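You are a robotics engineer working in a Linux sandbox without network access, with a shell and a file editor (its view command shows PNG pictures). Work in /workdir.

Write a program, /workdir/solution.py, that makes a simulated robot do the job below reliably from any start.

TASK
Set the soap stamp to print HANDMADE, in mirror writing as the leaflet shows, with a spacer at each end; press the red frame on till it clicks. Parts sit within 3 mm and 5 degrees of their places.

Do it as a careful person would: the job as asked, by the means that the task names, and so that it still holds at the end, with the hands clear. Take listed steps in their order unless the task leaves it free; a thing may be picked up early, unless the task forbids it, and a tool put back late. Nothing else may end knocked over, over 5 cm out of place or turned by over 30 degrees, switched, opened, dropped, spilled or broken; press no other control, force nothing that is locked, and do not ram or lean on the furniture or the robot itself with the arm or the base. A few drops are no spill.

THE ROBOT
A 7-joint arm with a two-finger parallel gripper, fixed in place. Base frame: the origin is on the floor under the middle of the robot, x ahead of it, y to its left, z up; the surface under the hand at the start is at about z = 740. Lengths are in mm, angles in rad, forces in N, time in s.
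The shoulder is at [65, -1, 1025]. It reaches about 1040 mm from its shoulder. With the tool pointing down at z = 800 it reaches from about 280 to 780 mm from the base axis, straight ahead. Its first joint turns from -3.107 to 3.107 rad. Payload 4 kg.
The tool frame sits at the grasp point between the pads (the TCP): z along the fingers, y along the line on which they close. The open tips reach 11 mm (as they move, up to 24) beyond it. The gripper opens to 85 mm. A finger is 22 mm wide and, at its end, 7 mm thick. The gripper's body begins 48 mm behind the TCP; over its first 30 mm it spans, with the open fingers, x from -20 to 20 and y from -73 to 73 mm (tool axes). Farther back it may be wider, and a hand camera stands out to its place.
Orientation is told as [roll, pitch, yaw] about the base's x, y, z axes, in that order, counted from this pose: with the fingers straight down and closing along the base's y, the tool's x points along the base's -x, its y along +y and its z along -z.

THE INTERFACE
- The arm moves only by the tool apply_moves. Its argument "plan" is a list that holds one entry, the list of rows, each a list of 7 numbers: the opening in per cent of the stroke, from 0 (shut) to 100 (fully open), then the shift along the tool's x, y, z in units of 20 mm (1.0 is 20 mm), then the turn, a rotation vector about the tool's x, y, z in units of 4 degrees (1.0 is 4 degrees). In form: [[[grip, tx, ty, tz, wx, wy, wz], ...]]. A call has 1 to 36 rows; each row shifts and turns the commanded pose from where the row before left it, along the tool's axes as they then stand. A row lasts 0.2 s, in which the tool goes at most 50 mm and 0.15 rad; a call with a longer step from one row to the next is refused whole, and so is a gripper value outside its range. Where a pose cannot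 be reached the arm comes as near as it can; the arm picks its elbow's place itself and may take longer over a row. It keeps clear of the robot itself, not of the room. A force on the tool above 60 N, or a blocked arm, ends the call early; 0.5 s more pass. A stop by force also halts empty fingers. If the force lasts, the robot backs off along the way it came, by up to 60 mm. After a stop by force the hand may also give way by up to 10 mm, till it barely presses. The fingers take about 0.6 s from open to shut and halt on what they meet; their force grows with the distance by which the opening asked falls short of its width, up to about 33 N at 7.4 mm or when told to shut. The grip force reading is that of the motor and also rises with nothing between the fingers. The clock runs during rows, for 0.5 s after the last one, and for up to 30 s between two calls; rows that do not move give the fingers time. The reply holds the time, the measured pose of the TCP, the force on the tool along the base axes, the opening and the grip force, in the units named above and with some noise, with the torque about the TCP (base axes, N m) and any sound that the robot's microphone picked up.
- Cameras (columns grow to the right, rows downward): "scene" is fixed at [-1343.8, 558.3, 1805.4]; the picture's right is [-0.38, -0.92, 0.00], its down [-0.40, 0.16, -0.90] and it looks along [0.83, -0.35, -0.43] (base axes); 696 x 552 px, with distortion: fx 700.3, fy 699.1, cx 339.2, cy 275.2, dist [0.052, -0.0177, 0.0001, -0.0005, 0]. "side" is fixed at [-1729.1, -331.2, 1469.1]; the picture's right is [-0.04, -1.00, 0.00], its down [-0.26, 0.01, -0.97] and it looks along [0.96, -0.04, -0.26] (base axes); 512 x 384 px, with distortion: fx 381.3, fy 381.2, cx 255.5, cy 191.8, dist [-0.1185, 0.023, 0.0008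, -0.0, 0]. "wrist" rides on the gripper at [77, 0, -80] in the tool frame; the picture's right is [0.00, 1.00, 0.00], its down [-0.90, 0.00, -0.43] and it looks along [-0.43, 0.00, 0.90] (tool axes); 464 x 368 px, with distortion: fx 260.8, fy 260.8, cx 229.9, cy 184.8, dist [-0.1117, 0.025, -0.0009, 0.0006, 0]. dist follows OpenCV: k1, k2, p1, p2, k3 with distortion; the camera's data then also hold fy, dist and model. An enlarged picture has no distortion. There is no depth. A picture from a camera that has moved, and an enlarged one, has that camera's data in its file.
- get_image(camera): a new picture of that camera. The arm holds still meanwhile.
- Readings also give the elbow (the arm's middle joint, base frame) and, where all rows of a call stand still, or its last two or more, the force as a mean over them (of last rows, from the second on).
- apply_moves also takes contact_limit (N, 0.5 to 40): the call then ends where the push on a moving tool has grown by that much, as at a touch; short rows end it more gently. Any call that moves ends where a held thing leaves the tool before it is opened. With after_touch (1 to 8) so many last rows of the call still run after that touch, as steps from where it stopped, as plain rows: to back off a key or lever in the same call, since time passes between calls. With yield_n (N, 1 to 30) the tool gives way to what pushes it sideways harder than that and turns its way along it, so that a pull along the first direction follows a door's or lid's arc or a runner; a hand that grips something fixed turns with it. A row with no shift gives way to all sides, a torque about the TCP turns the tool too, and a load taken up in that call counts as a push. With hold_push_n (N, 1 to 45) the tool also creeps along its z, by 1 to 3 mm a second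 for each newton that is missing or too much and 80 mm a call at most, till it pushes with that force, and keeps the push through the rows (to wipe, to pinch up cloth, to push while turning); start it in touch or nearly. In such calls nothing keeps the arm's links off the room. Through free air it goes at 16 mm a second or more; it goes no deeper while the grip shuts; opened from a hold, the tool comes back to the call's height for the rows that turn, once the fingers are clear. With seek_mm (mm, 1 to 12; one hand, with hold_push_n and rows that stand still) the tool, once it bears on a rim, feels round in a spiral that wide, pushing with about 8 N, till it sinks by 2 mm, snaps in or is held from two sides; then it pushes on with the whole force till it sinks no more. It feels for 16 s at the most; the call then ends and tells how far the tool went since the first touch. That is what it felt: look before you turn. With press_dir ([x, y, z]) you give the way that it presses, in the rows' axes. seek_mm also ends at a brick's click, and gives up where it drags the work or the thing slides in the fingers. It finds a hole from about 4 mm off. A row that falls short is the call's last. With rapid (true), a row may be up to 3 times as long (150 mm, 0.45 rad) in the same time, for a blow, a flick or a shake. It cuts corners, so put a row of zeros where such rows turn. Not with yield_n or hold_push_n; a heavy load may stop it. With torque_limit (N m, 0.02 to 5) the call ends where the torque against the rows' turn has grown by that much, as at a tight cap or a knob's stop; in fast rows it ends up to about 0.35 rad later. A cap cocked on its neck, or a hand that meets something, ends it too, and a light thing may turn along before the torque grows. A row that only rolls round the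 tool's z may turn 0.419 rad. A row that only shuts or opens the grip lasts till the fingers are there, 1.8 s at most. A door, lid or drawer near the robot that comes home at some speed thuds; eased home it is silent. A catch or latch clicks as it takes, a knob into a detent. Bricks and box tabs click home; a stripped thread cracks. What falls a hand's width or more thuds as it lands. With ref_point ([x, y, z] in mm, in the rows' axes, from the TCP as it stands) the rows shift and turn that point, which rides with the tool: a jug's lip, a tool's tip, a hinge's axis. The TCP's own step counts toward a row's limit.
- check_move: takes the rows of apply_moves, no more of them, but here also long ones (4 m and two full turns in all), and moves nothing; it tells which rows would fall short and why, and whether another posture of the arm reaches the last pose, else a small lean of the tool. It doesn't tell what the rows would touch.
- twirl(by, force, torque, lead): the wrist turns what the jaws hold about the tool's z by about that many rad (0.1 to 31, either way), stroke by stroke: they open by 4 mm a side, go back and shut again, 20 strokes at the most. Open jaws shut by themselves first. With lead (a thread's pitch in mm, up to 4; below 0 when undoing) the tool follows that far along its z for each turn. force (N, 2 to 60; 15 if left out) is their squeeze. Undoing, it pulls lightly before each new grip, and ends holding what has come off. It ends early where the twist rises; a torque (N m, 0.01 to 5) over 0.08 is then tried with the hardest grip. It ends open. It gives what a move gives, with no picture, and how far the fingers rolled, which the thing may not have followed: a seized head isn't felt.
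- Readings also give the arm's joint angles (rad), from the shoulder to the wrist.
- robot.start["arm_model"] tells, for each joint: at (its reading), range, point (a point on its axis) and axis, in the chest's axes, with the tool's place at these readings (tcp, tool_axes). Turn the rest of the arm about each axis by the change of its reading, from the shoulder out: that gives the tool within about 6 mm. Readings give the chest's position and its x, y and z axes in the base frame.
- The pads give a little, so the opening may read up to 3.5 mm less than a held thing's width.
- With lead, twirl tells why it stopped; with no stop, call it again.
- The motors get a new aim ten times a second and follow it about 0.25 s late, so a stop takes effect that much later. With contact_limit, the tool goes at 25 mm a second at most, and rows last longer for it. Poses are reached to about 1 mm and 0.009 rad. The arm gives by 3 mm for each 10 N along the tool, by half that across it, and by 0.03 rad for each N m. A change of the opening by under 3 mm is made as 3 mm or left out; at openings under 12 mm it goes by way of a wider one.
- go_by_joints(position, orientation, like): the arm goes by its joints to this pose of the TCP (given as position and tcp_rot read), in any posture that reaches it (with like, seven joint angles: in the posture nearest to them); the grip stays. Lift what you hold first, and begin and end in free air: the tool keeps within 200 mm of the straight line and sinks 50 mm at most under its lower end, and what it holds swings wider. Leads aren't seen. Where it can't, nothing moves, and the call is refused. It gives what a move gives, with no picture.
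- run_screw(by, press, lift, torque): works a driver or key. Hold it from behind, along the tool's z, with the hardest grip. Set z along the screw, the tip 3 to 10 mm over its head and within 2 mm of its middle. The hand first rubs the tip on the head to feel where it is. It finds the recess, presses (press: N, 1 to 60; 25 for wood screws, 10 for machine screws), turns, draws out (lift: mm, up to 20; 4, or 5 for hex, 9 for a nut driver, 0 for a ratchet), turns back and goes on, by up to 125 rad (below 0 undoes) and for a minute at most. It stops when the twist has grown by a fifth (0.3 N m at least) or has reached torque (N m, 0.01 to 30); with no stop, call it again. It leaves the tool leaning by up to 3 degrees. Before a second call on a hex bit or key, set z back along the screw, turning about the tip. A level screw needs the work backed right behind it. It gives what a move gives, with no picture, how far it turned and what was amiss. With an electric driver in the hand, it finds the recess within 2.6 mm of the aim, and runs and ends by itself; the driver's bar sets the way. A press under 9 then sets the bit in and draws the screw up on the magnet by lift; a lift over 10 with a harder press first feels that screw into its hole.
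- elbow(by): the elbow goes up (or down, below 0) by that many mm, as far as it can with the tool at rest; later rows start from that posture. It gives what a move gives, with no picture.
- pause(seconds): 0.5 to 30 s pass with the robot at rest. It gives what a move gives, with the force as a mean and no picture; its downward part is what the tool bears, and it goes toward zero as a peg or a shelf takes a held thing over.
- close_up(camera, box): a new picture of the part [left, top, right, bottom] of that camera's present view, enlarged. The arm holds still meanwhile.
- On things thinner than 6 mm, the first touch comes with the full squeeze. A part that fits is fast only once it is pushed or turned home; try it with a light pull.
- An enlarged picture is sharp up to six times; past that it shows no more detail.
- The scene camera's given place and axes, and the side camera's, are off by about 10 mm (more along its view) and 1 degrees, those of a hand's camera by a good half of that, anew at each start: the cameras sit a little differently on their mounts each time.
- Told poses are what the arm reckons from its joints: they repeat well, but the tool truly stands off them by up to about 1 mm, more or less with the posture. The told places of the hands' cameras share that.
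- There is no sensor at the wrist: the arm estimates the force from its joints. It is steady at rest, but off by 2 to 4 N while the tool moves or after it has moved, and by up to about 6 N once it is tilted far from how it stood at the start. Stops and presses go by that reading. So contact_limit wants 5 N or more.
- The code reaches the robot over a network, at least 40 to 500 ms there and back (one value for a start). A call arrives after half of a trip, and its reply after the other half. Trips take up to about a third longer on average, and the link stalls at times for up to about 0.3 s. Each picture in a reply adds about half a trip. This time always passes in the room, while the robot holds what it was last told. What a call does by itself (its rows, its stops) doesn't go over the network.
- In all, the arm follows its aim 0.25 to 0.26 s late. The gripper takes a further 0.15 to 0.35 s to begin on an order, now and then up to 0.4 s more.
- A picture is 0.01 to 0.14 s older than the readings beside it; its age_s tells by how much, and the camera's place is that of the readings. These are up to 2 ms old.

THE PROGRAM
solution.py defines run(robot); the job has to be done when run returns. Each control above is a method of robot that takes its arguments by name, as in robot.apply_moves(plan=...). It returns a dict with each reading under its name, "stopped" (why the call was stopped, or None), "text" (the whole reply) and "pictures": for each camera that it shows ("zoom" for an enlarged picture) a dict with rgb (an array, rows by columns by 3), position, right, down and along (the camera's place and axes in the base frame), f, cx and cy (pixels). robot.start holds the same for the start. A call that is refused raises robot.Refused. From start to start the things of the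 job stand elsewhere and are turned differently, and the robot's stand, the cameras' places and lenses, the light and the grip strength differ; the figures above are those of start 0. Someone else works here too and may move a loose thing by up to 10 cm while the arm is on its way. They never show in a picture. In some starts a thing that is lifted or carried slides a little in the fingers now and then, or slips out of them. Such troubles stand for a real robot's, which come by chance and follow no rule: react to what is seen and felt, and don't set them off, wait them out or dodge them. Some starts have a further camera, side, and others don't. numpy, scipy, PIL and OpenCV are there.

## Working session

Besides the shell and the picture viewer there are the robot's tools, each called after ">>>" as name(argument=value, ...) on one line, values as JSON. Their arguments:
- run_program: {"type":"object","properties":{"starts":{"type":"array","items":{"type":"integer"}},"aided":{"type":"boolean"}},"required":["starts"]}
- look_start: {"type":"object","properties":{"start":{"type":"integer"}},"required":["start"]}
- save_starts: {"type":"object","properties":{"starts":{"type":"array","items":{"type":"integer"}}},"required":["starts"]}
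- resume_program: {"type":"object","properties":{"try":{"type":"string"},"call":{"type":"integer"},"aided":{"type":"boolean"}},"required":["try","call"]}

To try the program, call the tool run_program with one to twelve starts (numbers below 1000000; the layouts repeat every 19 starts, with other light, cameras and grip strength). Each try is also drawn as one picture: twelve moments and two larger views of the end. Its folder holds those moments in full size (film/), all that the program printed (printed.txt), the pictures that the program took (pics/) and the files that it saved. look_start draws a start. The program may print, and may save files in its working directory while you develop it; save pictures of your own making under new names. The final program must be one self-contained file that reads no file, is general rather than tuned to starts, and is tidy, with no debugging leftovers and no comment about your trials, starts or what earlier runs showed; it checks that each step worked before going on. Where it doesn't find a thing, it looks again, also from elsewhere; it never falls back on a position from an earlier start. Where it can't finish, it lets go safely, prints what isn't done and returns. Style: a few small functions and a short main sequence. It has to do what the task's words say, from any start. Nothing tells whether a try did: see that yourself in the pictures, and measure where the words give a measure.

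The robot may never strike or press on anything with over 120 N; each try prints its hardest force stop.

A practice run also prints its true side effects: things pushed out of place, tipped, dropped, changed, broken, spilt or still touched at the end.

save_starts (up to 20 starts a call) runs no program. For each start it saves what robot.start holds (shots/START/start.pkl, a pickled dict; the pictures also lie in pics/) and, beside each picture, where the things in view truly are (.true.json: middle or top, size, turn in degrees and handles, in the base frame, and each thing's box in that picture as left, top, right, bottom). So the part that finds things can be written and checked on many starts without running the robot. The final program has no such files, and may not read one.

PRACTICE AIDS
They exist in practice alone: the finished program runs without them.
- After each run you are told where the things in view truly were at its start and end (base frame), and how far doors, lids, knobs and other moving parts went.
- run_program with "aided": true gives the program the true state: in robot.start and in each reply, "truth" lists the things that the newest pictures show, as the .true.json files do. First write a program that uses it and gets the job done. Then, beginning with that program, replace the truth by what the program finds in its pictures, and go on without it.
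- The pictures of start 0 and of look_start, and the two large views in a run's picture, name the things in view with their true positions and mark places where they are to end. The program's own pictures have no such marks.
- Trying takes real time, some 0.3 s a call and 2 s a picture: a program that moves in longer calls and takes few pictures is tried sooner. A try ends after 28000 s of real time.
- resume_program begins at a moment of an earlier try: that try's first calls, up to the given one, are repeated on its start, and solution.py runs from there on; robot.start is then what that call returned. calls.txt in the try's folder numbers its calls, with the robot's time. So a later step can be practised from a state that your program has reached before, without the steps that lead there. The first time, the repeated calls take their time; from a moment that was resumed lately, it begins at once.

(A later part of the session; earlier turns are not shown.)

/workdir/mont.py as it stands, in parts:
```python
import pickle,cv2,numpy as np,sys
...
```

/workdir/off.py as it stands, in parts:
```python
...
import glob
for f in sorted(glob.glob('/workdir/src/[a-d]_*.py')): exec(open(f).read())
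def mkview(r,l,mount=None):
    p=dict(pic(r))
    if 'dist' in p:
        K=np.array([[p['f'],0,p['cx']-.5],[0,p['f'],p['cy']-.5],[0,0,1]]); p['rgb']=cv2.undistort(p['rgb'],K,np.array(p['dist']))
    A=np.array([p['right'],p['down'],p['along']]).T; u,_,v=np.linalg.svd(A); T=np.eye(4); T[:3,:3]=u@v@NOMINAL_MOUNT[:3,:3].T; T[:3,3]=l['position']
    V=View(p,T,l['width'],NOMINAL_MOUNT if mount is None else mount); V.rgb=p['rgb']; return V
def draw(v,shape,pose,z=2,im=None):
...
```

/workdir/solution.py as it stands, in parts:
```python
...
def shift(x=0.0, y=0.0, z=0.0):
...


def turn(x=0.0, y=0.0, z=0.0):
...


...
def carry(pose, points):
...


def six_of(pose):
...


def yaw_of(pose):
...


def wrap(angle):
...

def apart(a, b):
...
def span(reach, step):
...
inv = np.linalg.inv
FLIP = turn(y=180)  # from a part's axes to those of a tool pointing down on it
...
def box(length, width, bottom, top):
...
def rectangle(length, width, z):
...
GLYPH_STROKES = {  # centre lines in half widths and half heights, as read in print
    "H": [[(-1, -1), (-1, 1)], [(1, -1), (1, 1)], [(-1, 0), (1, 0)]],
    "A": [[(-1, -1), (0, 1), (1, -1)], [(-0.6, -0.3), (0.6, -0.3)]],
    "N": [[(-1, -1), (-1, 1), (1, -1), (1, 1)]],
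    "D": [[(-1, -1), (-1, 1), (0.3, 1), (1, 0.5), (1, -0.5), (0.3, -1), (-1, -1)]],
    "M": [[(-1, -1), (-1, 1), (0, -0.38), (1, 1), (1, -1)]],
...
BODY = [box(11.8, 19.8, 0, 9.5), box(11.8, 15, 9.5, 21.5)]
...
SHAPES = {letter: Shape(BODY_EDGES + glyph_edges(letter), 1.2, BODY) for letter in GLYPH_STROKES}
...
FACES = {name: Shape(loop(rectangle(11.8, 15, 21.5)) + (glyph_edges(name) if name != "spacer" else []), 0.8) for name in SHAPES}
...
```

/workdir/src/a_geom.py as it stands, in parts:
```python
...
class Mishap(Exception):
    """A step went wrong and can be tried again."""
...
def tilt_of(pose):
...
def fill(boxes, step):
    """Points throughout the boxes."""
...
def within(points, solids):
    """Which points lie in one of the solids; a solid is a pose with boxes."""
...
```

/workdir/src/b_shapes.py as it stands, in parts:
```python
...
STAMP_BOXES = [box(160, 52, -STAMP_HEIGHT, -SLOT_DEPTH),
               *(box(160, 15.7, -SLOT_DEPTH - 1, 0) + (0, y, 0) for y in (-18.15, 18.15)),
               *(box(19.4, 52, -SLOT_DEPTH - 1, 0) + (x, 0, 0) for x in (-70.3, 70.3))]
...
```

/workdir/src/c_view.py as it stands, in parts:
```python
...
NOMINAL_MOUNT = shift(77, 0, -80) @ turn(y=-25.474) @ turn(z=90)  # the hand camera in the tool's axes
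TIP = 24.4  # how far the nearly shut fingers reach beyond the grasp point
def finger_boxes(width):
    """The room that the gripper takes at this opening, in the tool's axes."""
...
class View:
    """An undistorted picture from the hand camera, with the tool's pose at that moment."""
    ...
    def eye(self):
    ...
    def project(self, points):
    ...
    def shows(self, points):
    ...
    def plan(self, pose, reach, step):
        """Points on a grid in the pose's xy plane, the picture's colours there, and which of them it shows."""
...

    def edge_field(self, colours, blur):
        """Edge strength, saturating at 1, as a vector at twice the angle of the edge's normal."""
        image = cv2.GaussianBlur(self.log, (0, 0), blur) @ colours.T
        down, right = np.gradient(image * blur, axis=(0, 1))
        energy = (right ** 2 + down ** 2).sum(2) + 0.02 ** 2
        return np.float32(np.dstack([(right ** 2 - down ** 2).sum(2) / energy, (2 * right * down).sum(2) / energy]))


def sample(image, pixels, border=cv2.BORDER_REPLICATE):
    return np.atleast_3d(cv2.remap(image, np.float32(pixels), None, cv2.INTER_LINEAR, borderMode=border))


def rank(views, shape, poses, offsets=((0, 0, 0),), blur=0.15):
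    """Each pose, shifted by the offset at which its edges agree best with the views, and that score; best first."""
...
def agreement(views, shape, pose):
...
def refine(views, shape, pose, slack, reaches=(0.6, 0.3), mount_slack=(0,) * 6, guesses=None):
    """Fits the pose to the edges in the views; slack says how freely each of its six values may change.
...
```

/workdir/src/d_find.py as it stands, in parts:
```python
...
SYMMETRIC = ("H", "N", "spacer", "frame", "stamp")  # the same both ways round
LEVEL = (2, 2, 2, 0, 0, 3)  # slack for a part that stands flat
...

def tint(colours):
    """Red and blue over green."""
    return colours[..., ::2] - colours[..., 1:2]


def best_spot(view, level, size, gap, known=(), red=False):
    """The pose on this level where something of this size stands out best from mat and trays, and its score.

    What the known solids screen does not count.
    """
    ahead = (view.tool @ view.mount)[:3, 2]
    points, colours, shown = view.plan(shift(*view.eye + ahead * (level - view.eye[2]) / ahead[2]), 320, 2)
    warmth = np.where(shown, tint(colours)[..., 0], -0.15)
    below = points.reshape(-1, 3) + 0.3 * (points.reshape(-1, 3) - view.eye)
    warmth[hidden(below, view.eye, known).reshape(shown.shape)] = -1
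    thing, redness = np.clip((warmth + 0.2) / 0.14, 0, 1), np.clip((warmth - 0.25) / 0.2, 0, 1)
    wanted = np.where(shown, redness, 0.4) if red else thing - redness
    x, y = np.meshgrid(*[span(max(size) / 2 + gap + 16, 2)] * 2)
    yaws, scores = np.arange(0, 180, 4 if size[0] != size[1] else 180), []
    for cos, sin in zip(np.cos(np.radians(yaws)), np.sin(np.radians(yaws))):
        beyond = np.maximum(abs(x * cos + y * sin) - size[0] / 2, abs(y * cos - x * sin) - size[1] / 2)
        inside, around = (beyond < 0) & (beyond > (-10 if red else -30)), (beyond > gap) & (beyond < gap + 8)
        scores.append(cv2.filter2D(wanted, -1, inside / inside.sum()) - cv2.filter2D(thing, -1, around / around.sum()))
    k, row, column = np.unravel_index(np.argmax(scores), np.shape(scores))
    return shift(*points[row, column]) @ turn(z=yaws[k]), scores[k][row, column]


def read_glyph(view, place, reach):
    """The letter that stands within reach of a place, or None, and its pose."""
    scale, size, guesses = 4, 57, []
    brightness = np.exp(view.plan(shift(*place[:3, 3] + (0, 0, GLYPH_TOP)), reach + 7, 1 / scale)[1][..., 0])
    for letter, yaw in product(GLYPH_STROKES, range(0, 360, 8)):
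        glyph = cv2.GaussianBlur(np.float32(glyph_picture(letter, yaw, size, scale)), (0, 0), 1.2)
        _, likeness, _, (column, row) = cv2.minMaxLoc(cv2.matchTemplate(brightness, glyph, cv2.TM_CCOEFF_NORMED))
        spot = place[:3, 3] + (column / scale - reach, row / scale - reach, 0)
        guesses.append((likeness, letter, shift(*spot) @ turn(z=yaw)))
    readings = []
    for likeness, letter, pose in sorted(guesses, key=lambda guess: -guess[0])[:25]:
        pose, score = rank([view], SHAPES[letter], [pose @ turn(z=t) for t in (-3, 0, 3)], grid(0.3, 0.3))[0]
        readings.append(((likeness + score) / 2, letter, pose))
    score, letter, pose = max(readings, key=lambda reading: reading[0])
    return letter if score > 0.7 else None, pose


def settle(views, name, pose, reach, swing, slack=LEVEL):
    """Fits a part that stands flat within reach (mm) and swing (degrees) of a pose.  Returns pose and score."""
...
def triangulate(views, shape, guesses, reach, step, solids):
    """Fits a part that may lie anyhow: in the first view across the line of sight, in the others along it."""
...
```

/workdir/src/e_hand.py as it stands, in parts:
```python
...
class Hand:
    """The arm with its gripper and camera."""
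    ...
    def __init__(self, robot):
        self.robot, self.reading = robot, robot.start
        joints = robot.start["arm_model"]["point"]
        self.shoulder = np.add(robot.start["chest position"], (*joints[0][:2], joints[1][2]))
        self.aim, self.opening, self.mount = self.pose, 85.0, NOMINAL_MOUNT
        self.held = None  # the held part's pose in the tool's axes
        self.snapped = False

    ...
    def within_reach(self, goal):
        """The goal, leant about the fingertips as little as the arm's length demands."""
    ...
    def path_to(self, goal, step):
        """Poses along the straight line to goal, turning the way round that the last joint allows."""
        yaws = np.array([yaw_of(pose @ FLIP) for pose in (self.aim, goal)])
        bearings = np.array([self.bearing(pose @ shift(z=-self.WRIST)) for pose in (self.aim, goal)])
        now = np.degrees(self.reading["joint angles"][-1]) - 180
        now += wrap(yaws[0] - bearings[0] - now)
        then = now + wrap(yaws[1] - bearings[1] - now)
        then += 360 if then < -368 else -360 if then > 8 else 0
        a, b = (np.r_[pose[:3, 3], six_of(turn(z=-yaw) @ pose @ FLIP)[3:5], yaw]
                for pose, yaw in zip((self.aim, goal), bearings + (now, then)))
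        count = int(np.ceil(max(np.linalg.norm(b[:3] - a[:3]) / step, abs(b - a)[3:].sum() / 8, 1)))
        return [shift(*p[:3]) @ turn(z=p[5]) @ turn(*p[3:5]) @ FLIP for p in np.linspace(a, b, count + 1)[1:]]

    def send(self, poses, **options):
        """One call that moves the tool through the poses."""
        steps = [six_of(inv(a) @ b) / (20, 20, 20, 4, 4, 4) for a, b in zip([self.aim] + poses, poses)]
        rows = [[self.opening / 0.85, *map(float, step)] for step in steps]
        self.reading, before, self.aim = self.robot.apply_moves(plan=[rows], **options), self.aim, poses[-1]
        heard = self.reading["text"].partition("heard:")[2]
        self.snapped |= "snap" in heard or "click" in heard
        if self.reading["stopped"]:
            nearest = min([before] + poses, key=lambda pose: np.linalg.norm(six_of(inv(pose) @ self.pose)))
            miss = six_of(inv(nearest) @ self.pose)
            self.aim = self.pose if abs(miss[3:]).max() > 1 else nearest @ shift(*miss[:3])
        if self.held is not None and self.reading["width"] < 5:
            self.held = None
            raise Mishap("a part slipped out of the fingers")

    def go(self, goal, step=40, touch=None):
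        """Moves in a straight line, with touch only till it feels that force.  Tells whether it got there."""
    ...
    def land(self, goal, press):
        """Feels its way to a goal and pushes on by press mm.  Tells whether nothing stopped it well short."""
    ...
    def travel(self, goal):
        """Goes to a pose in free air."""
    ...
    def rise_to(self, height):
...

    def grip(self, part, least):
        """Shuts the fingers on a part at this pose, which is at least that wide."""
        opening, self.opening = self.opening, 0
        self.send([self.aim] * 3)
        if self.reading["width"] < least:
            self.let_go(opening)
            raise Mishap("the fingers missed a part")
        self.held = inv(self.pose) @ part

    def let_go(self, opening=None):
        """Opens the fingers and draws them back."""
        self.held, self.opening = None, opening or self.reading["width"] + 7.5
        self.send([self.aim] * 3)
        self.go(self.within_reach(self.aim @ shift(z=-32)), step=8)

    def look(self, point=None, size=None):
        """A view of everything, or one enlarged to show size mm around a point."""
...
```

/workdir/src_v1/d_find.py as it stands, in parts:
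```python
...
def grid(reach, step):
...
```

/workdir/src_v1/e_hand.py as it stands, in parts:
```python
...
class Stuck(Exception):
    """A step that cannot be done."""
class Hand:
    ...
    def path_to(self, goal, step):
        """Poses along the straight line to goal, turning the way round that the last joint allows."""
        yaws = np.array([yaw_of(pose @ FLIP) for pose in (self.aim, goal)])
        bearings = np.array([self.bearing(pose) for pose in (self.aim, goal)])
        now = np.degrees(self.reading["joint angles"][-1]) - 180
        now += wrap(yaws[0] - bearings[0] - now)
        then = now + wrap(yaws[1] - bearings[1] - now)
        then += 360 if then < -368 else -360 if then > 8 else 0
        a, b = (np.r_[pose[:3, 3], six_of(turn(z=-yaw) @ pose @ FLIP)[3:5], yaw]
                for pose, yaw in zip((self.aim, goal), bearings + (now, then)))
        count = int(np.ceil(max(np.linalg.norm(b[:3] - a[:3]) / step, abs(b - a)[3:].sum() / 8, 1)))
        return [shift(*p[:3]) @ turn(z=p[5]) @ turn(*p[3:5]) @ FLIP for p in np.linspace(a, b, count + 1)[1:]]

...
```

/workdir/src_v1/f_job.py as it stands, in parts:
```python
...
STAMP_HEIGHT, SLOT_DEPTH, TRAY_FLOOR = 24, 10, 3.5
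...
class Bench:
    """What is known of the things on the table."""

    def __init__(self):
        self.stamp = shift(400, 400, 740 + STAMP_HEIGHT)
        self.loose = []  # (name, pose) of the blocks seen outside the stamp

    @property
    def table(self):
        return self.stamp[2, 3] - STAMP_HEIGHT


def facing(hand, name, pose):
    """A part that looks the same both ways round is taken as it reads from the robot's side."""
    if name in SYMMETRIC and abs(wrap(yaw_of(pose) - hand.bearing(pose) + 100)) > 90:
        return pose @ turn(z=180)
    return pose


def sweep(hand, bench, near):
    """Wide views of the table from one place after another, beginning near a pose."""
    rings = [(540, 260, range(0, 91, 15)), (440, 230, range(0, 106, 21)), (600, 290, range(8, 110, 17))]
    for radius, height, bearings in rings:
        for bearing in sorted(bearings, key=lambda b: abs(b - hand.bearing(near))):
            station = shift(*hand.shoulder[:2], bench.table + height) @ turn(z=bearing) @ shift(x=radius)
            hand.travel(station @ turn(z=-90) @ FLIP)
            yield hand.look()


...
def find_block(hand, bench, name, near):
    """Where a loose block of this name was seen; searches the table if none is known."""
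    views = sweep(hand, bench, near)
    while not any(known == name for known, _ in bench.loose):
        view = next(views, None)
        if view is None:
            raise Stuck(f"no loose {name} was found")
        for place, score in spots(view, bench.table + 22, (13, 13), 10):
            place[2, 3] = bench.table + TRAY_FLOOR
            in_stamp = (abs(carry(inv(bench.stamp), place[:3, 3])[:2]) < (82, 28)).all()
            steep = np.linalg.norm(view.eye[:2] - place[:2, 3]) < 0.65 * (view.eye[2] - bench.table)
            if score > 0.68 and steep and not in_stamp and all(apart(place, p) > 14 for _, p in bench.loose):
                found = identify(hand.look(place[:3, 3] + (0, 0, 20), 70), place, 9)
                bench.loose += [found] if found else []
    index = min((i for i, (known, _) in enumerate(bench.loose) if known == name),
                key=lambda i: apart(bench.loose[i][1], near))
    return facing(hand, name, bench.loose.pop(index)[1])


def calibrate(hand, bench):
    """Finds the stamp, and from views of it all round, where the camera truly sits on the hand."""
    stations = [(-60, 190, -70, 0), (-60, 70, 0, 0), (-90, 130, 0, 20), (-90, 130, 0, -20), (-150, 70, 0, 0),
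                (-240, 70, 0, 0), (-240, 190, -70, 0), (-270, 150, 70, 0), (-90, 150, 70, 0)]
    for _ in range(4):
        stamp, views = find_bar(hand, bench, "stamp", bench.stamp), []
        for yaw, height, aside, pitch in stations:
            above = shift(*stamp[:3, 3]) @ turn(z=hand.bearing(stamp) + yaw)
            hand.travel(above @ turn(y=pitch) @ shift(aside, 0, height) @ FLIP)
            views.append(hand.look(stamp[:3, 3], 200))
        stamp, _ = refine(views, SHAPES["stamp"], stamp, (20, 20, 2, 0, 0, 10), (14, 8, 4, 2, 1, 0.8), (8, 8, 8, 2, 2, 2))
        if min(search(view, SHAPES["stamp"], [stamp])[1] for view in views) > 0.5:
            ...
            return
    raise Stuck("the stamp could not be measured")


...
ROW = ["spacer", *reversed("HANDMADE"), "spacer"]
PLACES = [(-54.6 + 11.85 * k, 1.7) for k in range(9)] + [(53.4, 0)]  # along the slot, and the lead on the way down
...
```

```bash
cd /workdir && python3 - <<'E'
p='src/e_hand.py'; s=open(p).read()
s=s.replace("self.bearing(pose @ shift(z=-self.WRIST)) for pose","self.bearing(pose) for pose")
s=s.replace('''        self.held = None  # the held part's pose in the tool's axes
''','''        self.held = self.origin = None  # the held part in the tool's axes, and the tool where it took it
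''')
s=s[:s.index("    def grip(self")]+'''    def grip(self, held, least):
        """Shuts the fingers on a part that is at least that wide."""
        opening, self.opening = self.opening, 0
        self.send([self.aim] * 3)
        if self.reading["width"] < least:
            self.let_go(opening)
            raise Mishap("the fingers missed a part")
        self.held, self.origin = held, self.pose

'''+s[s.index("    def let_go("):]
s=s.replace('''            self.aim = self.pose if abs(miss[3:]).max() > 1 else nearest @ shift(*miss[:3])
''','''            on_line = "row's line" in self.reading["stopped"] and abs(miss[3:]).max() < 1
            self.aim = nearest @ shift(*miss[:3]) if on_line else self.pose
''')
open(p,'w').write(s)

p='src/c_view.py'; s=open(p).read()
s=s.replace('''    def edge_field(self''','''    def erase(self, solids):
        """Paints over the solids in a cold colour like the mat's; what is red stays."""
        mask = np.zeros(self.log.shape[:2], np.uint8)
        for pose, boxes in solids:
            for limits in boxes:
                corners = self.project(carry(pose, fill([limits + [[-2], [2]]], 1000)))
                cv2.fillConvexPoly(mask, cv2.convexHull(np.int32(np.round(corners))), 1)
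        self.log[(mask > 0) & (tint(self.log)[..., 0] < 0.45)] = 3, 4, 3

    def edge_field(self''')
s=s.replace('''def sample(image''','''def tint(colours):
    """Red and blue over green."""
    return colours[..., ::2] - colours[..., 1:2]


def sample(image''')
open(p,'w').write(s)

p='src/d_find.py'; s=open(p).read()
s=s[:s.index('def tint(')]+'''def best_spot(view, level, size, gap, red=False):
    """The pose on this level where something of this size stands out best from mat and trays, and its score."""
    ahead = (view.tool @ view.mount)[:3, 2]
    points, colours, shown = view.plan(shift(*view.eye + ahead * (level - view.eye[2]) / ahead[2]), 320, 2)
    warmth = np.where(shown, tint(colours)[..., 0], -0.15)
'''+s[s.index('    thing, redness = '):]
s=s.replace('''def read_glyph(''','''def bare_spot(view, near):
    """The pose nearest to a given one on the table where the mat is bare all round."""
    points, colours, shown = view.plan(near, 150, 2)
    tints = cv2.blur(tint(colours), (3, 3))
    mat = shown & (abs(tints - np.median(tints[shown & (tints[..., 0] < -0.2)], axis=0)).max(2) < 0.16)
    room = 2 * cv2.distanceTransform(np.pad(np.uint8(mat), 1), cv2.DIST_L2, 5)[1:-1, 1:-1]
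    merit = np.minimum(room, 60) - 0.15 * np.linalg.norm(points - near[:3, 3], axis=2)
    return shift(*points.reshape(-1, 3)[merit.argmax()])


def read_glyph(''')
open(p,'w').write(s)
E
cat > src/f_look.py <<'E'
# ---------------------------------------------------------------- looking for the parts

OVERHEAD = shift(32, 0, 160) @ FLIP  # shows all that lies within a hand's length
BLOCK_ATTITUDES = [turn(z=yaw) @ turn(y=tilt) @ turn(z=spin) @ shift(z=-11)
                   for yaw, tilt in product(range(0, 360, 12), range(0, 181, 15))
                   for spin in range(0, 180, 15 if tilt % 180 else 180)]
FRAME_ATTITUDES = [turn(z=yaw) @ turn(y=pitch) @ turn(x=roll) @ shift(z=-5)
                   for yaw, pitch, roll in product(span(8, 2), span(20, 4), span(72, 12))]


class Bench:
    """What is known of the things on the table."""

    def __init__(self):
        self.stamp = shift(400, 400, 740 + STAMP_HEIGHT)
        self.count = 0  # blocks that stand in the row
        self.pictures = {}  # the stamp from above, by that count
        self.loose = []  # (name, pose) of the other blocks; one that lies badly is just a "block"
        self.homes = {}  # where each part was first seen
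        self.trouble = None  # where the hand was at the last mishap, till that is cleared up
        self.misses = 0  # grips that failed in a row

    @property
    def table(self):
        return self.stamp[2, 3] - STAMP_HEIGHT

    def solids(self):
        row = [box(11.9, 15, -SLOT_DEPTH, 22 - SLOT_DEPTH) + (along, 0, 0) for along in PLACES[:self.count]]
        return [(self.stamp, STAMP_BOXES + row)] + [(pose, BODY) for _, pose in self.loose]

    def note(self, name, pose):
        if all(np.linalg.norm(middle(pose) - middle(other)) > 8 for _, other in self.loose):
            self.loose.append((name, pose))
            self.homes.setdefault(name, pose)


def middle(block):
    return carry(block, (0, 0, 11))


def above(hand, point, height, yaw=-90):
    """A level pose over a point, turned by yaw from the way that the arm reaches out."""
    return shift(*point[:2], height) @ turn(z=hand.bearing(shift(*point)) + yaw)


def facing(hand, name, pose):
    """A part that looks the same both ways round is taken as it reads from the robot's side."""
    if name in SYMMETRIC and abs(wrap(yaw_of(pose) - hand.bearing(pose) + 100)) > 90:
        return pose @ turn(z=180)
    return pose


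def sweep(hand, bench, near):
    """Wide views of the table from one place after another, beginning near a pose."""
    rings = [(540, 260, range(0, 91, 15)), (440, 230, range(0, 106, 21)), (600, 290, range(8, 110, 17))]
    for radius, height, bearings in rings:
        for bearing in sorted(bearings, key=lambda b: abs(b - hand.bearing(near))):
            station = shift(*hand.shoulder[:2], bench.table + height) @ turn(z=bearing) @ shift(x=radius)
            hand.opening = 85
            hand.travel(station @ turn(z=-90) @ FLIP)
            yield hand.look()


def locate(hand, bench, name, first, place):
    """The pose of a block or the frame that lies anyhow where a close view shows a place, or None."""
    attitudes, size, reach, step = (FRAME_ATTITUDES, 200, 15, 2.5) if name == "frame" else (BLOCK_ATTITUDES, 60, 9, 1.2)
    views = [first]
    for yaw in (-270, -90, -20):
        hand.travel(above(hand, place[:3, 3], bench.table + 110, yaw) @ FLIP)
        views.append(hand.look(place[:3, 3], size))
    pose, score = triangulate(views, SHAPES[name], [place @ a for a in attitudes], reach, step, bench.solids())
    return pose if score > 0.5 else None


def identify(hand, bench, first, place):
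    """Notes the block at a place, by its name if it stands upright off the stamp."""
    pose, name = locate(hand, bench, "block", first, place), "block"
    if pose is None:
        return
    if tilt_of(pose) < 6 and pose[2, 3] < bench.table + 7:
        view, pose = hand.look(middle(pose), 50), shift(*pose[:3, 3]) @ turn(z=yaw_of(pose))
        letter, glyph = read_glyph(view, pose, 2)
        top = sample(view.log, view.project(carry(pose, [grid(4, 1) + (0, 0, 22)]))).mean((0, 1))
        name, pose = (letter, glyph) if letter else ("spacer" if abs(top[0] - top[2]) < 0.3 else name, pose)
    bench.note(name, pose)


def survey(hand, bench, view, around=None):
    """Notes the blocks in a wide view.  Round the place of a mishap none is taken to stand upright."""
    view.erase(bench.solids())
    unread = []
    for _ in range(25):
        place, score = best_spot(view, bench.table + 20, (13, 13), 10)
        if score < (0.68 if around is None else 0.5):
            break
        view.erase([(place, [box(20, 20, -16, 0)])])
        steep = np.linalg.norm(view.eye[:2] - place[:2, 3]) < 0.65 * (view.eye[2] - bench.table)
        if steep if around is None else apart(place, around) < 80:
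            close = hand.look(place[:3, 3], 70)
            letter, pose = read_glyph(close, place @ shift(z=TRAY_FLOOR - 20), 9) if around is None else (None, None)
            if letter:
                bench.note(letter, pose)
            else:
                unread.append((close, shift(*place[:3, 3] + (place[:3, 3] - view.eye) * 7 / (view.eye[2] - place[2, 3]))))
    for close, place in unread:
        identify(hand, bench, close, place)


def find_block(hand, bench, name):
    """Takes a block of this name off the list, or else one that lies badly; searches the table if need be."""
    views = sweep(hand, bench, bench.homes.get(name, bench.stamp))
    while not any(known in (name, "block") for known, _ in bench.loose):
        view = next(views, None)
        if view is None:
            raise Stuck(f"no loose {name} was found")
        survey(hand, bench, view)
    choices = [(known != "block", apart(pose, bench.stamp), i) for i, (known, pose) in enumerate(bench.loose)
               if known in (name, "block")]
    known, pose = bench.loose.pop(min(choices)[2])
    return known, facing(hand, known, pose)


def find_stamp(hand, bench):
    for view in sweep(hand, bench, bench.stamp):
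        place, score = best_spot(view, bench.stamp[2, 3], (160, 52), 5)
        if score > 0.6 and view.shows(carry(place, rectangle(160, 52, 0))).all():
            pose, score = settle([hand.look(place[:3, 3], 200)], "stamp", place, 6, 4, (3, 3, 0, 0, 0, 3))
            if score > 0.4:
                return facing(hand, "stamp", pose)
    raise Stuck("the stamp was not found")


def find_frame(hand, bench):
    for view in sweep(hand, bench, bench.homes.get("frame", bench.stamp)):
        view.erase(bench.solids())
        place, score = best_spot(view, bench.table + 14, (156, 40), 5, red=True)
        if score > 0.4 and view.shows(carry(place, rectangle(156, 40, 0))).all():
            pose = locate(hand, bench, "frame", hand.look(place[:3, 3], 200), place)
            if pose is not None:
                return facing(hand, "frame", pose)
    raise Stuck("the frame was not found")


def calibrate(hand, bench):
    """Finds the stamp, and from views of it all round, where the camera truly sits on the hand."""
    stations = [(-60, 190, -70, 0), (-60, 70, 0, 0), (-90, 130, 0, 20), (-90, 130, 0, -20), (-150, 70, 0, 0),
                (-240, 70, 0, 0), (-240, 190, -70, 0), (-270, 150, 70, 0), (-90, 150, 70, 0)]
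    shape = SHAPES["stamp"]
    for _ in range(4):
        stamp, views = find_stamp(hand, bench), []
        for yaw, height, aside, pitch in stations:
            hand.travel(above(hand, stamp[:3, 3], stamp[2, 3], yaw) @ turn(y=pitch) @ shift(aside, 0, height) @ FLIP)
            views.append(hand.look(stamp[:3, 3], 200))
        guesses = [rank([view], shape, [stamp @ turn(z=t) for t in span(4, 2)], grid(48, 2), 2)[0][0] for view in views]
        stamp = refine(views, shape, stamp, (20, 20, 2, 0, 0, 10), (8, 4, 2, 1, 0.8), (8, 8, 8, 2, 2, 2), guesses)
        if min(agreement([view], shape, stamp) for view in views) > 0.5:
            hand.mount, bench.stamp = views[0].mount, stamp
            return
    raise Stuck("the camera could not be calibrated on the stamp")


def measure_stamp(hand, bench, lookouts, boxes=()):
    """Measures the stamp anew, past the boxes of a held part, and searches for it if it has been moved."""
    focus, size = ((-35, 0, 0), 130) if boxes else ((0, 0, 0), 210)
    for _ in range(5):
        before, views = bench.stamp, []
        for lookout in lookouts:
            hand.travel(before @ lookout)
            views.append(hand.look(carry(before, focus), size))
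            views[-1].screens += [(hand.pose @ hand.held, [limits + [[-2], [2]]]) for limits in boxes]
        pose, score = settle(views, "stamp", before, 3, 2, (2, 2, 0, 0, 0, 1))
        if score < 0.6 and boxes:
            raise Mishap("the stamp has been moved")
        if score < 0.6:
            pose = find_stamp(hand, bench)
        bench.stamp = pose @ turn(z=180 * (abs(wrap(yaw_of(pose) - yaw_of(before))) > 90))
        if score >= 0.6 and apart(pose, before) < 2:
            return views[0]
    raise Stuck("the stamp could not be measured")


def seated(hand, bench, index):
    """Whether the right block is seen standing the right way round at this place of the row."""
    place, face = bench.stamp @ shift(PLACES[index], 0, -SLOT_DEPTH), FACES[ROW[index]]
    view = hand.look(carry(place, (0, 0, 22)), 45)
    poses = [place @ turn(z=t) for t in (-2, 0, 2)]
    return rank([view], face, poses, grid((2.1, 0.9, 0), 0.3) @ place[:3, :3].T)[0][1] > 0.55


def review(hand, bench):
    """Counts the blocks that stand in the row, and notes any other that has come onto the stamp."""
    hand.opening = 85
    view = measure_stamp(hand, bench, [OVERHEAD])
    bench.count = next((k + 1 for k in reversed(range(len(ROW))) if k in bench.pictures and seated(hand, bench, k)), 0)
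    points, picture, _ = view.plan(bench.stamp @ shift(z=6), 100, 1)
    change = picture - bench.pictures.setdefault(bench.count, picture)
    change = np.float32(abs(change - np.median(change, axis=(0, 1))).max(2) > 0.2)
    change = cv2.blur(cv2.erode(change, np.ones((2, 2)))[60:-60], (17, 17))
    places = []
    while change.max() > 0.2 and len(places) < 3:
        row, column = np.unravel_index(change.argmax(), change.shape)
        places.append(shift(*points[60 + row, column]))
        cv2.circle(change, (int(column), int(row)), 20, 0, -1)
    for close, place in [(hand.look(place[:3, 3], 70), place) for place in places]:
        identify(hand, bench, close, place)


E
cat > src/g_job.py <<'E'
# ---------------------------------------------------------------- handling

BLOCK_GRIP = shift(6, 0, 36.5) @ FLIP  # the pads end at the face that goes against the row
FRAME_GRIP = shift(0, 0, 25.5) @ FLIP
BODY_POINTS = fill(BODY, 1)


def grip_for(name):
    """The tool's pose on a part that stands flat, and the part's width between the pads."""
    return (FRAME_GRIP, 40) if name == "frame" else (BLOCK_GRIP, 15)


def clear(bench, tools, opening):
    """Which of these poses leave the gripper clear of the stamp and the known blocks; its tips may just touch."""
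    points = fill(finger_boxes(opening) + [[-1, -1, 0], [1, 1, -1]], 5)
    solids = [solid for solid in bench.solids() if apart(solid[0], tools[0]) < 200]
    return [not within(carry(tool, points), solids).any() for tool in tools]


def take(hand, bench, tool, held, least):
    """Grips a part and lifts it high enough to pass over the row."""
    bench.misses += 1
    if not hand.land(hand.within_reach(tool), 0):
        raise Mishap("something is in the fingers' way")
    hand.grip(held, least)
    if not hand.go(shift(z=8) @ hand.aim, step=4, touch=12):
        hand.let_go()
        raise Mishap("a part does not come up")
    bench.misses = 0
    hand.rise_to(bench.stamp[2, 3] + 22 + max(held[2, 3], 25))


def put_down(hand, tool):
    """Carries the held part to where the tool has this pose, and lets go of it there."""
    hand.travel(shift(z=max(hand.aim[2, 3] - tool[2, 3], 20)) @ tool)
    landed = hand.land(hand.within_reach(tool), 1.5)
    hand.let_go()
    if not landed:
        raise Mishap("something is in the way of a part")


def pick(hand, bench, name, pose):
    """Takes a close look at a part that stands flat, and lifts it."""
    (grip, width), views = grip_for(name), []
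    hand.opening = width + 11
    for offset in (shift(35, 0, 85), shift(0, 0, 38)):
        hand.travel(pose @ offset @ grip)
        views.append(hand.look(middle(pose), 190 if name == "frame" else 50))
        seen, score = settle(views, name, pose, 7, 8, LEVEL if len(views) > 1 else (2, 2, 0, 0, 0, 3))
        if score < 0.45 or (len(views) > 1 and apart(seen, pose) > 4):
            raise Mishap(f"the {name} is not where it was")
        pose = seen
    if name in GLYPH_STROKES and read_glyph(views[0], pose, 2)[0] != name:
        raise Mishap(f"the {name} is not where it was")
    take(hand, bench, pose @ grip, inv(grip), width - 2.5)


def look_in_hand(hand, name, level=None):
    """Measures how the part sits in the fingers.

    One picture hardly tells how far off a block is, so unless it stands on a known level it is
    taken to have slid along the fingers only.
    """
    part, shape = hand.pose @ hand.held, SHAPES[name]
    view = hand.look(carry(part, (-35, 0, 5)), 110) if name == "frame" else hand.look(middle(part), 40)
    reach = (5, 0.5, 6) if name == "frame" else (0, 0.5, 9) if level is None else (5, 0.5, 0)
    poses = [view.tool @ shift(z=20) @ turn(y=pitch) @ shift(z=-20) @ hand.held for pitch in span(18, 2)]
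    if level is not None:
        poses = [shift(z=level - pose[2, 3]) @ pose for pose in poses]
    pose, _ = rank([view], shape, poses, grid(reach, 0.5) @ view.tool[:3, :3].T, blur=0.25)[0]
    pose = refine([view], shape, pose, (*reach, 0, 3, 0.5) if name == "frame" else (*reach, 0, 0.5, 0))
    if agreement([view], shape, pose) < 0.35:
        raise Mishap(f"the {name} sits badly in the fingers")
    hand.held = inv(view.tool) @ pose


def lower_onto(hand, bench, name, place, press):
    """Lowers the held part onto a place given in the stamp's axes.  Tells whether it got there."""
    over = bench.stamp @ shift(*place[:2], 21)
    hand.rise_to((over @ inv(hand.held))[2, 3])
    hand.travel(over @ inv(hand.held))
    look_in_hand(hand, name)
    hand.go(over @ shift(z=-3) @ inv(hand.held))
    return hand.land(bench.stamp @ shift(*place) @ inv(hand.held), press)


# ---------------------------------------------------------------- putting right what was dropped

def release_lean(held):
    """The tool's lean that stands a held block up, or else lays it flat, and whether it then stands."""
    upright = np.degrees(np.arctan2(held[0, 2], -held[2, 2]))
    leans = [wrap(upright + quarter) for quarter in (0, 90, -90, 180)]
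    best = next(lean for lean in leans if -28 - 25 < lean < 50 + 25)
    return np.clip(best, -28, 50), best == leans[0]


def grip_merit(held):
    """How much pad bears on the widest part of a block between the fingers, and whether it can be stood up so."""
    x, y, z = carry(held, BODY_POINTS).T
    near, between = (abs(x) < 12.5) & (z < TIP + 1), (abs(x) < 10.5) & (z < TIP - 0.5)
    if not between.any():
        return -np.inf
    area = (between & (y > y[near].max() - 0.3)).sum()
    lean, stands = release_lean(held)
    depths = [carry(turn(y=lean), points)[:, 2].max() for points in (np.c_[x, y, z], rectangle(22, 22, TIP))]
    return min(area / 55, 1) + 0.7 * stands - 2 * (depths[1] > depths[0] - 0.5) - 2 * (area < 12)


def block_grips(hand, bench, pose, leans):
    """Tool poses and openings for a block that lies anyhow, best first."""
    floor, grips = carry(pose, BODY_POINTS)[:, 2].min(), []
    for across, opening in ((pose[:3, 0], 20), (-pose[:3, 0], 20), (pose[:3, 1], 27), (-pose[:3, 1], 27)):
        if abs(across[2]) > 0.72:
            continue
        base = shift(*middle(pose))
        base[:3, :3] = Rotation.align_vectors([across, (0, 0, -1)], [(0, 1, 0), (0, 0, 1)], (1e6, 1))[0].as_matrix()
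        radial = abs(np.cos(np.radians(yaw_of(base @ FLIP) - hand.bearing(base))))
        options = [(base @ turn(y=lean) @ shift(aside, 0, depth - TIP),
                    0.004 * lean + 0.005 * (abs(aside) + depth) + 0.5 * abs(across[2]))
                   for lean, aside, depth in product(leans if radial < 0.5 else (0,), span(12, 2), span(12, 1))]
        options = [(tool, cost) for tool, cost in options if carry(tool, rectangle(22, opening, TIP))[:, 2].min() > floor + 0.5]
        options = [(grip_merit(inv(tool) @ pose) - cost, tool) for tool, cost in options]
        options = [(merit, tool) for merit, tool in options if merit > -0.3]
        free = clear(bench, [tool for _, tool in options], opening) if options else []
        grips += [(merit, tool, opening) for (merit, tool), ok in zip(options, free) if ok]
    return [(tool, opening) for _, tool, opening in sorted(grips, key=lambda grip: -grip[0])]


def free_place(hand, bench):
    """A bare place on the mat between the robot and the stamp."""
    near = above(hand, bench.stamp[:3, 3], bench.table, 0) @ shift(x=-110)
    hand.opening = 85
    hand.travel(above(hand, near[:3, 3], bench.table + 50) @ OVERHEAD)
    return bare_spot(hand.look(), near)


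def stand_up(hand, bench, pose):
    """Brings a block that lies badly or is hemmed in to a bare place, and stands it up there."""
    place = free_place(hand, bench)
    for _ in range(5):
        grips = block_grips(hand, bench, pose, (0, 25, 52) if apart(pose, place) < 40 else (0,))
        if not grips:
            raise Stuck("a dropped block lies where it cannot be gripped")
        tool, hand.opening = grips[8 * bench.misses % len(grips)]
        for back in (shift(z=70) @ tool, tool):
            hand.travel(back @ shift(z=-35))
        held = inv(tool) @ pose
        take(hand, bench, tool, held, 9)
        yaw = -90 if wrap(yaw_of(tool @ FLIP) - hand.bearing(tool)) < 0 else -270
        part = above(hand, place[:3, 3], 0, yaw) @ FLIP @ turn(y=release_lean(held)[0]) @ held
        points = carry(part, BODY_POINTS)
        part = shift(*place[:2, 3] - middle(part)[:2], bench.table - points[:, 2].min()) @ part
        put_down(hand, part @ inv(held))
        known = len(bench.loose)
        hand.rise_to(bench.table + 110)
        hand.travel(above(hand, place[:3, 3], bench.table + 110, -180) @ FLIP)
        identify(hand, bench, hand.look(middle(part), 70), shift(*middle(part)))
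        if len(bench.loose) == known:
            raise Mishap("a block is not where it was put")
        if bench.loose[-1][0] != "block":
            return
        pose = bench.loose.pop()[1]
    raise Stuck("a dropped block cannot be stood up")


def lay_flat(hand, bench, pose, side):
    """Takes the frame by one rail and lays it where it first was."""
    roll = np.degrees(np.arcsin(pose[2, 1]))
    rail = pose @ shift(0, 14.25 * side, 5)
    grip = shift(z=TIP - 3) @ FLIP
    tool, hand.opening = rail @ turn(x=np.clip(roll, -35, 35) - roll) @ grip, 19
    for back in (shift(z=70) @ tool, tool):
        hand.travel(back @ shift(z=-35))
    held = inv(rail @ grip) @ pose
    take(hand, bench, tool, held, 8)
    hand.rise_to(bench.stamp[2, 3] + 60)
    put_down(hand, facing(hand, "frame", bench.homes["frame"]) @ inv(held))


def tidy_up(hand, bench):
    """After a mishap: puts back what the hand still holds, and looks what lies where."""
    hand.rise_to(bench.stamp[2, 3] + 60)
    if hand.held is not None:
        put_down(hand, hand.origin)
    hand.rise_to(bench.stamp[2, 3] + 100)
    if bench.count < len(ROW):
        review(hand, bench)
        hand.travel(above(hand, bench.trouble[:3, 3], bench.stamp[2, 3]) @ OVERHEAD)
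        bench.loose = [(name, pose) for name, pose in bench.loose if name == "block" or apart(pose, bench.trouble) > 70
                       or settle([hand.look(middle(pose), 45)], name, pose, 2, 4, (2, 2, 0, 0, 0, 3))[1] > 0.55]
        survey(hand, bench, hand.look(), bench.trouble)
    bench.trouble = None


# ---------------------------------------------------------------- the job

def insert(hand, bench, name):
    """Lowers the held block into the slot clear of the row, slides it home and lets go."""
    along, last = PLACES[bench.count], bench.count == len(ROW) - 1
    entry, home = (along - 0.3, along + 0.4) if last else (along + 4, along - 1)
    for aside in (0, 0.5, -0.5, 1, -1):
        measure_stamp(hand, bench, [shift(min(entry, -5), 0, 22) @ BLOCK_GRIP], BODY)
        if last and lower_onto(hand, bench, name, (along + 4, 19, 0), 4):  # little room is left: gauge it on the rim
            look_in_hand(hand, name, bench.stamp[2, 3])
        if lower_onto(hand, bench, name, (entry, aside, -SLOT_DEPTH), 4):
            look_in_hand(hand, name, bench.stamp[2, 3] - SLOT_DEPTH)
            hand.send([bench.stamp @ shift(entry, 0, 0.3 - SLOT_DEPTH) @ inv(hand.held)] * 2)
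            hand.go(bench.stamp @ shift(home, 0, 0.3 - SLOT_DEPTH) @ inv(hand.held), step=1, touch=10)
            hand.let_go()
            return
        hand.rise_to(bench.stamp[2, 3] + 22 + hand.held[2, 3])
    raise Mishap(f"the {name} does not go into the slot")


def set_block(hand, bench):
    """Sets the next block of the row, unless one has to be stood up first."""
    count = bench.count
    name, pose = find_block(hand, bench, ROW[count])
    if name == "block" or not clear(bench, [pose @ BLOCK_GRIP], 26)[0]:
        stand_up(hand, bench, pose)
        return
    pick(hand, bench, name, pose)
    insert(hand, bench, name)
    review(hand, bench)
    if bench.count <= count:
        raise Mishap(f"the {name} does not stand in its place")


def press(hand, bench, along):
    """Presses on the frame's rails with the fingertips, harder by stages, till it snaps home."""
    tool, hand.opening = bench.stamp @ shift(along, 0, 10.7 + TIP) @ FLIP, 23
    hand.travel(shift(z=20) @ tool)
    if hand.land(tool, 0):
        while not (hand.snapped or hand.reading["stopped"]) and hand.aim[2, 3] > tool[2, 3] - 30:
            hand.send([shift(z=-depth) @ hand.aim for depth in (1.5, 3)])
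            if hand.reading["wrist_force"][2] > 42:
                break
    hand.go(shift(z=20) @ tool, step=4, touch=40)


def fit_frame(hand, bench):
    """Sets the frame over the type and presses it home.  Tells whether it clicked."""
    pose = find_frame(hand, bench)
    bench.homes.setdefault("frame", pose)
    if tilt_of(pose) > 15 or not clear(bench, [pose @ FRAME_GRIP], 51)[0] or bench.misses % 3:
        lay_flat(hand, bench, pose, np.sign(pose[2, 1]) * (-1) ** bench.misses or 1)
        return False
    pick(hand, bench, "frame", pose)
    hand.snapped = False
    for aside in (0, 0.6, -0.6):
        measure_stamp(hand, bench, [shift(6, y, 24) @ FRAME_GRIP for y in (16, -16)], SHAPES["frame"].boxes)
        if lower_onto(hand, bench, "frame", (0, aside, 1), 2):
            hand.let_go(52)
            for along in (0, -35, 35):
                if not hand.snapped:
                    press(hand, bench, along)
            if hand.snapped:
                return True
            break
        hand.rise_to(bench.stamp[2, 3] + 50)
    raise Mishap("the frame does not click on")


def do_job(hand, bench):
    calibrate(hand, bench)
    review(hand, bench)
    for _ in range(60):
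        try:
            if bench.trouble is not None:
                tidy_up(hand, bench)
            elif bench.count < len(ROW):
                set_block(hand, bench)
            elif fit_frame(hand, bench):
                return
        except Mishap as mishap:
            print("Trying again:", mishap)
            bench.trouble = hand.pose
    raise Stuck("too much went wrong")


def run(robot):
    hand, bench = Hand(robot), Bench()
    try:
        do_job(hand, bench)
    except Stuck as why:
        print(f"Not done: {why}; {bench.count} of {len(ROW)} blocks are set and the frame is not on")
    hand.rise_to(bench.stamp[2, 3] + 130)
E
rm src/f_job.py
cat > src/z_debug.py <<'E'


# ================= DEBUG =================
import pickle as _pk, time as _tm, traceback as _tb
np.set_printoptions(precision=2, suppress=True, linewidth=250)
_LOG = open("dbg.txt", "w"); _REC = []; _N = [0]; _H = []; _T0 = _tm.time(); _S = {}
def note(*a):
    print(f"[{_N[0]}]", *a, file=_LOG, flush=True)
def _s(x):
    if isinstance(x, np.ndarray) and x.shape == (4, 4): return str(six_of(x))
    if isinstance(x, (tuple, list)): return "(" + " ".join(_s(y) for y in x) + ")" if len(x) < 5 else "<%d>" % len(x)
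    if isinstance(x, (float, np.floating)): return "%.2f" % x
    if isinstance(x, View): return "v%d" % x.id
    if isinstance(x, (Hand, Bench, Shape)): return ""
    return str(x)
def _state():
    if "bench" in _S: _REC.append(("state", _N[0], _pk.loads(_pk.dumps({k: v for k, v in vars(_S["bench"]).items() if k != "pictures"})), {k: v for k, v in vars(_S["hand"]).items() if k not in ("robot", "reading")}))
def _wrap(name):
    f = globals()[name]
    def g(*a, **k):
        if name == "do_job": _S.update(hand=a[0], bench=a[1])
        if name in _ENTER: note(">", name, *map(_s, a), "real %.0f" % (_tm.time() - _T0)); _state()
        if name == "triangulate": _REC.append(("tri", [v.id for v in a[0]], a[2][0] @ inv((FRAME_ATTITUDES if a[4] > 2 else BLOCK_ATTITUDES)[0]), a[3], a[4], a[5]))
        try: r = f(*a, **k)
        except Mishap as e:
            if not hasattr(e, "told"): e.told = 1; note("MISHAP", name, e, six_of(_S["hand"].pose)[:3])
            raise
        if name not in _ENTER and name != "look_in_hand": note("<", name, *map(_s, a[:3]), "=", _s(r))
        if name == "settle": _REC.append(("fit", a[0][-1].id, a[1], r[0], r[1], a[0][-1].mount))
        if name == "triangulate":
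            for v in a[0]: _REC.append(("fit", v.id, "frame" if a[4] > 2 else "block", r[0], r[1], v.mount))
            note("TRI", [v.id for v in a[0]], middle(r[0]), "tilt %.0f score %.2f" % (tilt_of(r[0]), r[1]))
        if name == "look_in_hand":
            v = _H[-1]; h = a[0].held; _REC.append(("fit", v.id, a[1], v.tool @ h, agreement([v], SHAPES[a[1]], v.tool @ h), v.mount))
            note("HELD", a[1], "level" if len(a) > 2 else "", six_of(grip_for(a[1])[0] @ h), "%.2f" % _REC[-1][4], "at", six_of(inv(_S["bench"].stamp) @ v.tool @ h)[:3])
        if name == "seated":
            v = _H[-1]; pl = a[1].stamp @ shift(PLACES[a[2]], 0, -SLOT_DEPTH); p, sc = rank([v], FACES[ROW[a[2]]], [pl @ turn(z=t) for t in (-2, 0, 2)], grid((2.1, 0.9, 0), 0.3) @ pl[:3, :3].T)[0]
            note("SEAT", ROW[a[2]], six_of(inv(pl) @ p)[[0, 1, 5]], "%.2f" % sc, r); _REC.append(("fit", v.id, ROW[a[2]], p, sc, v.mount))
        if name == "identify": note("LOOSE", " ".join(n for n, _ in a[1].loose))
        if name == "calibrate": note("MOUNT", six_of(inv(NOMINAL_MOUNT) @ a[0].mount), _s(a[1].stamp))
        return r
    globals()[name] = g
_ENTER = "do_job set_block pick insert tidy_up stand_up lay_flat fit_frame press review take put_down".split()
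for _n in _ENTER + "calibrate find_stamp find_frame find_block identify read_glyph settle triangulate look_in_hand lower_onto seated free_place best_spot".split(): _wrap(_n)
_send, _vinit = Hand.send, View.__init__
def _send2(self, poses, **o):
    before = self.aim
    try: _send(self, poses, **o)
    finally:
        _N[0] += 1; r = self.reading
        extra = [l for l in r["text"].split("\n") if l.split(":")[0] not in ("time", "position", "tcp_rot", "wrist_force", "wrist_torque", "width", "gripper_force", "joint angles", "elbow", "chest position", "chest axes", "joints allow a turn about the tool's z of", "mean force")]
        note("  move", len(poses), o.get("contact_limit", ""), np.array(r["position"]), "miss", six_of(inv(poses[-1]) @ self.pose), "F", r["wrist_force"], "w", r["width"], "t", r["time"], "q", np.degrees(r["joint angles"][2:]).round().astype(int), *(["EXTRA", [e[:60] for e in extra]] if extra else []))
        _REC.append(("move", _N[0], before, poses, o, self.pose, {k: v for k, v in r.items() if k not in ("pictures",)}))
def _vinit2(self, picture, tool, width, mount):
    _vinit(self, picture, tool, width, mount); _N[0] += 1; self.id = _N[0]; _H[:] = [self]
    _REC.append(("view", self.id, picture, tool, width, mount))
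Hand.send, View.__init__ = _send2, _vinit2
_run = run
def run(robot):
    try:
        _run(robot)
    except Exception:
        note(_tb.format_exc()); print(_tb.format_exc()[-600:])
    finally:
        if "bench" in _S: _REC.append(("pictures", 0, _S["bench"].pictures))
        note("END real %.0f" % (_tm.time() - _T0)); _pk.dump(_REC, open("rec.pkl", "wb"))
E
cat > sm.sh <<'E'
#!/bin/sh
# short summary of a run folder
for d in "$@"; do echo "== $d"; grep -a "${G:-MOUNT\|HELD\|SEAT\|EXTRA\|MISHAP\|TRI\|LOOSE\|Traceback\|Error\|NOTE\|END\|> stand_up\|> lay_flat}" runs/$d/dbg.txt | sed "s/miss \[[^]]*\]//; s/ q \[.*EXTRA/ EXTRA/; s/  */ /g" | cut -c1-${W:-150}; done
E
./build.sh; nproc; python3 -m pyflakes solution.py 2>&1 | head
```

```text
1089 solution.py
2
python3.13: No module named pyflakes
```

```bash
cd /workdir && sed -i "s#src/\[a-d\]_#src/[a-g]_#" off.py && sed -i 's/    V=View(p,T,l/    V=View(p,T,l/' off.py && cat > x.py <<'E'
from off import *
class H(Hand):
    def __init__(s): s.shoulder=np.array([65,0,1025.])
hand=H(); bench=Bench(); bench.stamp=shift(450,400,764)@turn(z=-40); bench.count=4
def rest(P,z): 
    return shift(z=z-carry(P,BODY_POINTS)[:,2].min())@P
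pl=shift(380,300,0)@turn(z=43.6+90)
cases={'xlie':(rest(pl@turn(y=90),740),(0,25,52)),'ylie':(rest(pl@turn(y=101)@turn(z=90),740),(0,25,52)),'inv':(rest(pl@turn(y=180),742.5),(0,25,52)),
'xlie0':(rest(pl@turn(y=90),740),(0,)),'ylie0':(rest(pl@turn(y=101)@turn(z=90),740),(0,)),'up':(rest(pl,740),(0,)),
'slotx':(rest(bench.stamp@shift(0,0,0)@turn(y=90),754),(0,)),'sloty':(rest(bench.stamp@shift(0,0,0)@turn(y=101)@turn(z=90),754),(0,)),
'slot90':(rest(bench.stamp@shift(-2,0,0)@turn(z=90),754),(0,)),'ontop':(rest(bench.stamp@shift(-40,0,0)@turn(y=90),778),(0,)),
'byside':(rest(bench.stamp@shift(0,36.5,0)@turn(y=90),740),(0,)),'byside2':(rest(bench.stamp@shift(0,26.5,0)@turn(z=90)@turn(y=90),740),(0,)),'byside_up':(rest(bench.stamp@shift(0,36.5,0),740),(0,)),
'rim':(rest(bench.stamp@shift(-40,18,0)@turn(y=90),764),(0,)),'lean':(rest(bench.stamp@shift(10,-4,0)@turn(x=-35),755),(0,))}
for k,(P,leans) in cases.items():
    t=time.time(); G=block_grips(hand,bench,P,leans)
    if not G: print(k,'none'); continue
    tool,op=G[0]; held=inv(tool)@P
    print(k,len(G),'open',op,'tilt %.0f'%tilt_of(tool@FLIP),'mid in tip',middle(held)-(0,0,TIP),'merit %.2f'%grip_merit(held),'release',release_lean(held),'tipz %.1f'%carry(tool,rectangle(22,op,TIP))[:,2].min(),'%.1fs'%(time.time()-t))
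E
python3 x.py
```

```text
xlie 458 open 27 tilt 52 mid in tip [-2.  0.  4.] merit 1.70 release (np.float64(-28.0), np.True_) tipz 741.3 0.7s
ylie 1006 open 20 tilt 52 mid in tip [-0. -0.  5.] merit 1.70 release (np.float64(-28.0), np.True_) tipz 743.8 1.4s
inv 1536 open 20 tilt 0 mid in tip [0. 0. 8.] merit 1.00 release (np.float64(0.0), np.False_) tipz 761.0 2.3s
xlie0 230 open 27 tilt 0 mid in tip [-0.  0. -0.] merit 1.00 release (np.float64(0.0), np.False_) tipz 745.9 0.5s
ylie0 414 open 20 tilt 0 mid in tip [-0.  0.  6.] merit 1.00 release (np.float64(-11.0), np.False_) tipz 755.4 0.8s
up 1000 open 20 tilt 0 mid in tip [ 0. -0.  7.] merit 1.70 release (np.float64(0.0), np.True_) tipz 758.0 1.9s
slotx 20 open 27 tilt 0 mid in tip [-2.  0.  4.] merit 0.40 release (np.float64(0.0), np.False_) tipz 763.9 0.5s
sloty 238 open 20 tilt 0 mid in tip [-0.  0.  6.] merit 1.00 release (np.float64(-11.0), np.False_) tipz 769.4 0.8s
slot90 336 open 20 tilt 0 mid in tip [0. 0. 7.] merit 1.70 release (np.float64(0.0), np.True_) tipz 772.0 1.7s
ontop 230 open 27 tilt 0 mid in tip [ 0. -0. -0.] merit 1.00 release (np.float64(0.0), np.False_) tipz 783.9 0.4s
byside none
byside2 90 open 27 tilt 0 mid in tip [ 2.  0. -1.] merit 1.00 release (np.float64(0.0), np.False_) tipz 744.9 0.4s
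byside_up 246 open 20 tilt 0 mid in tip [-2.  0.  7.] merit 1.70 release (np.float64(0.0), np.True_) tipz 758.0 1.7s
rim none
lean 417 open 20 tilt 0 mid in tip [0. 0. 6.] merit 1.70 release (np.float64(35.0), np.True_) tipz 775.7 1.3s
```

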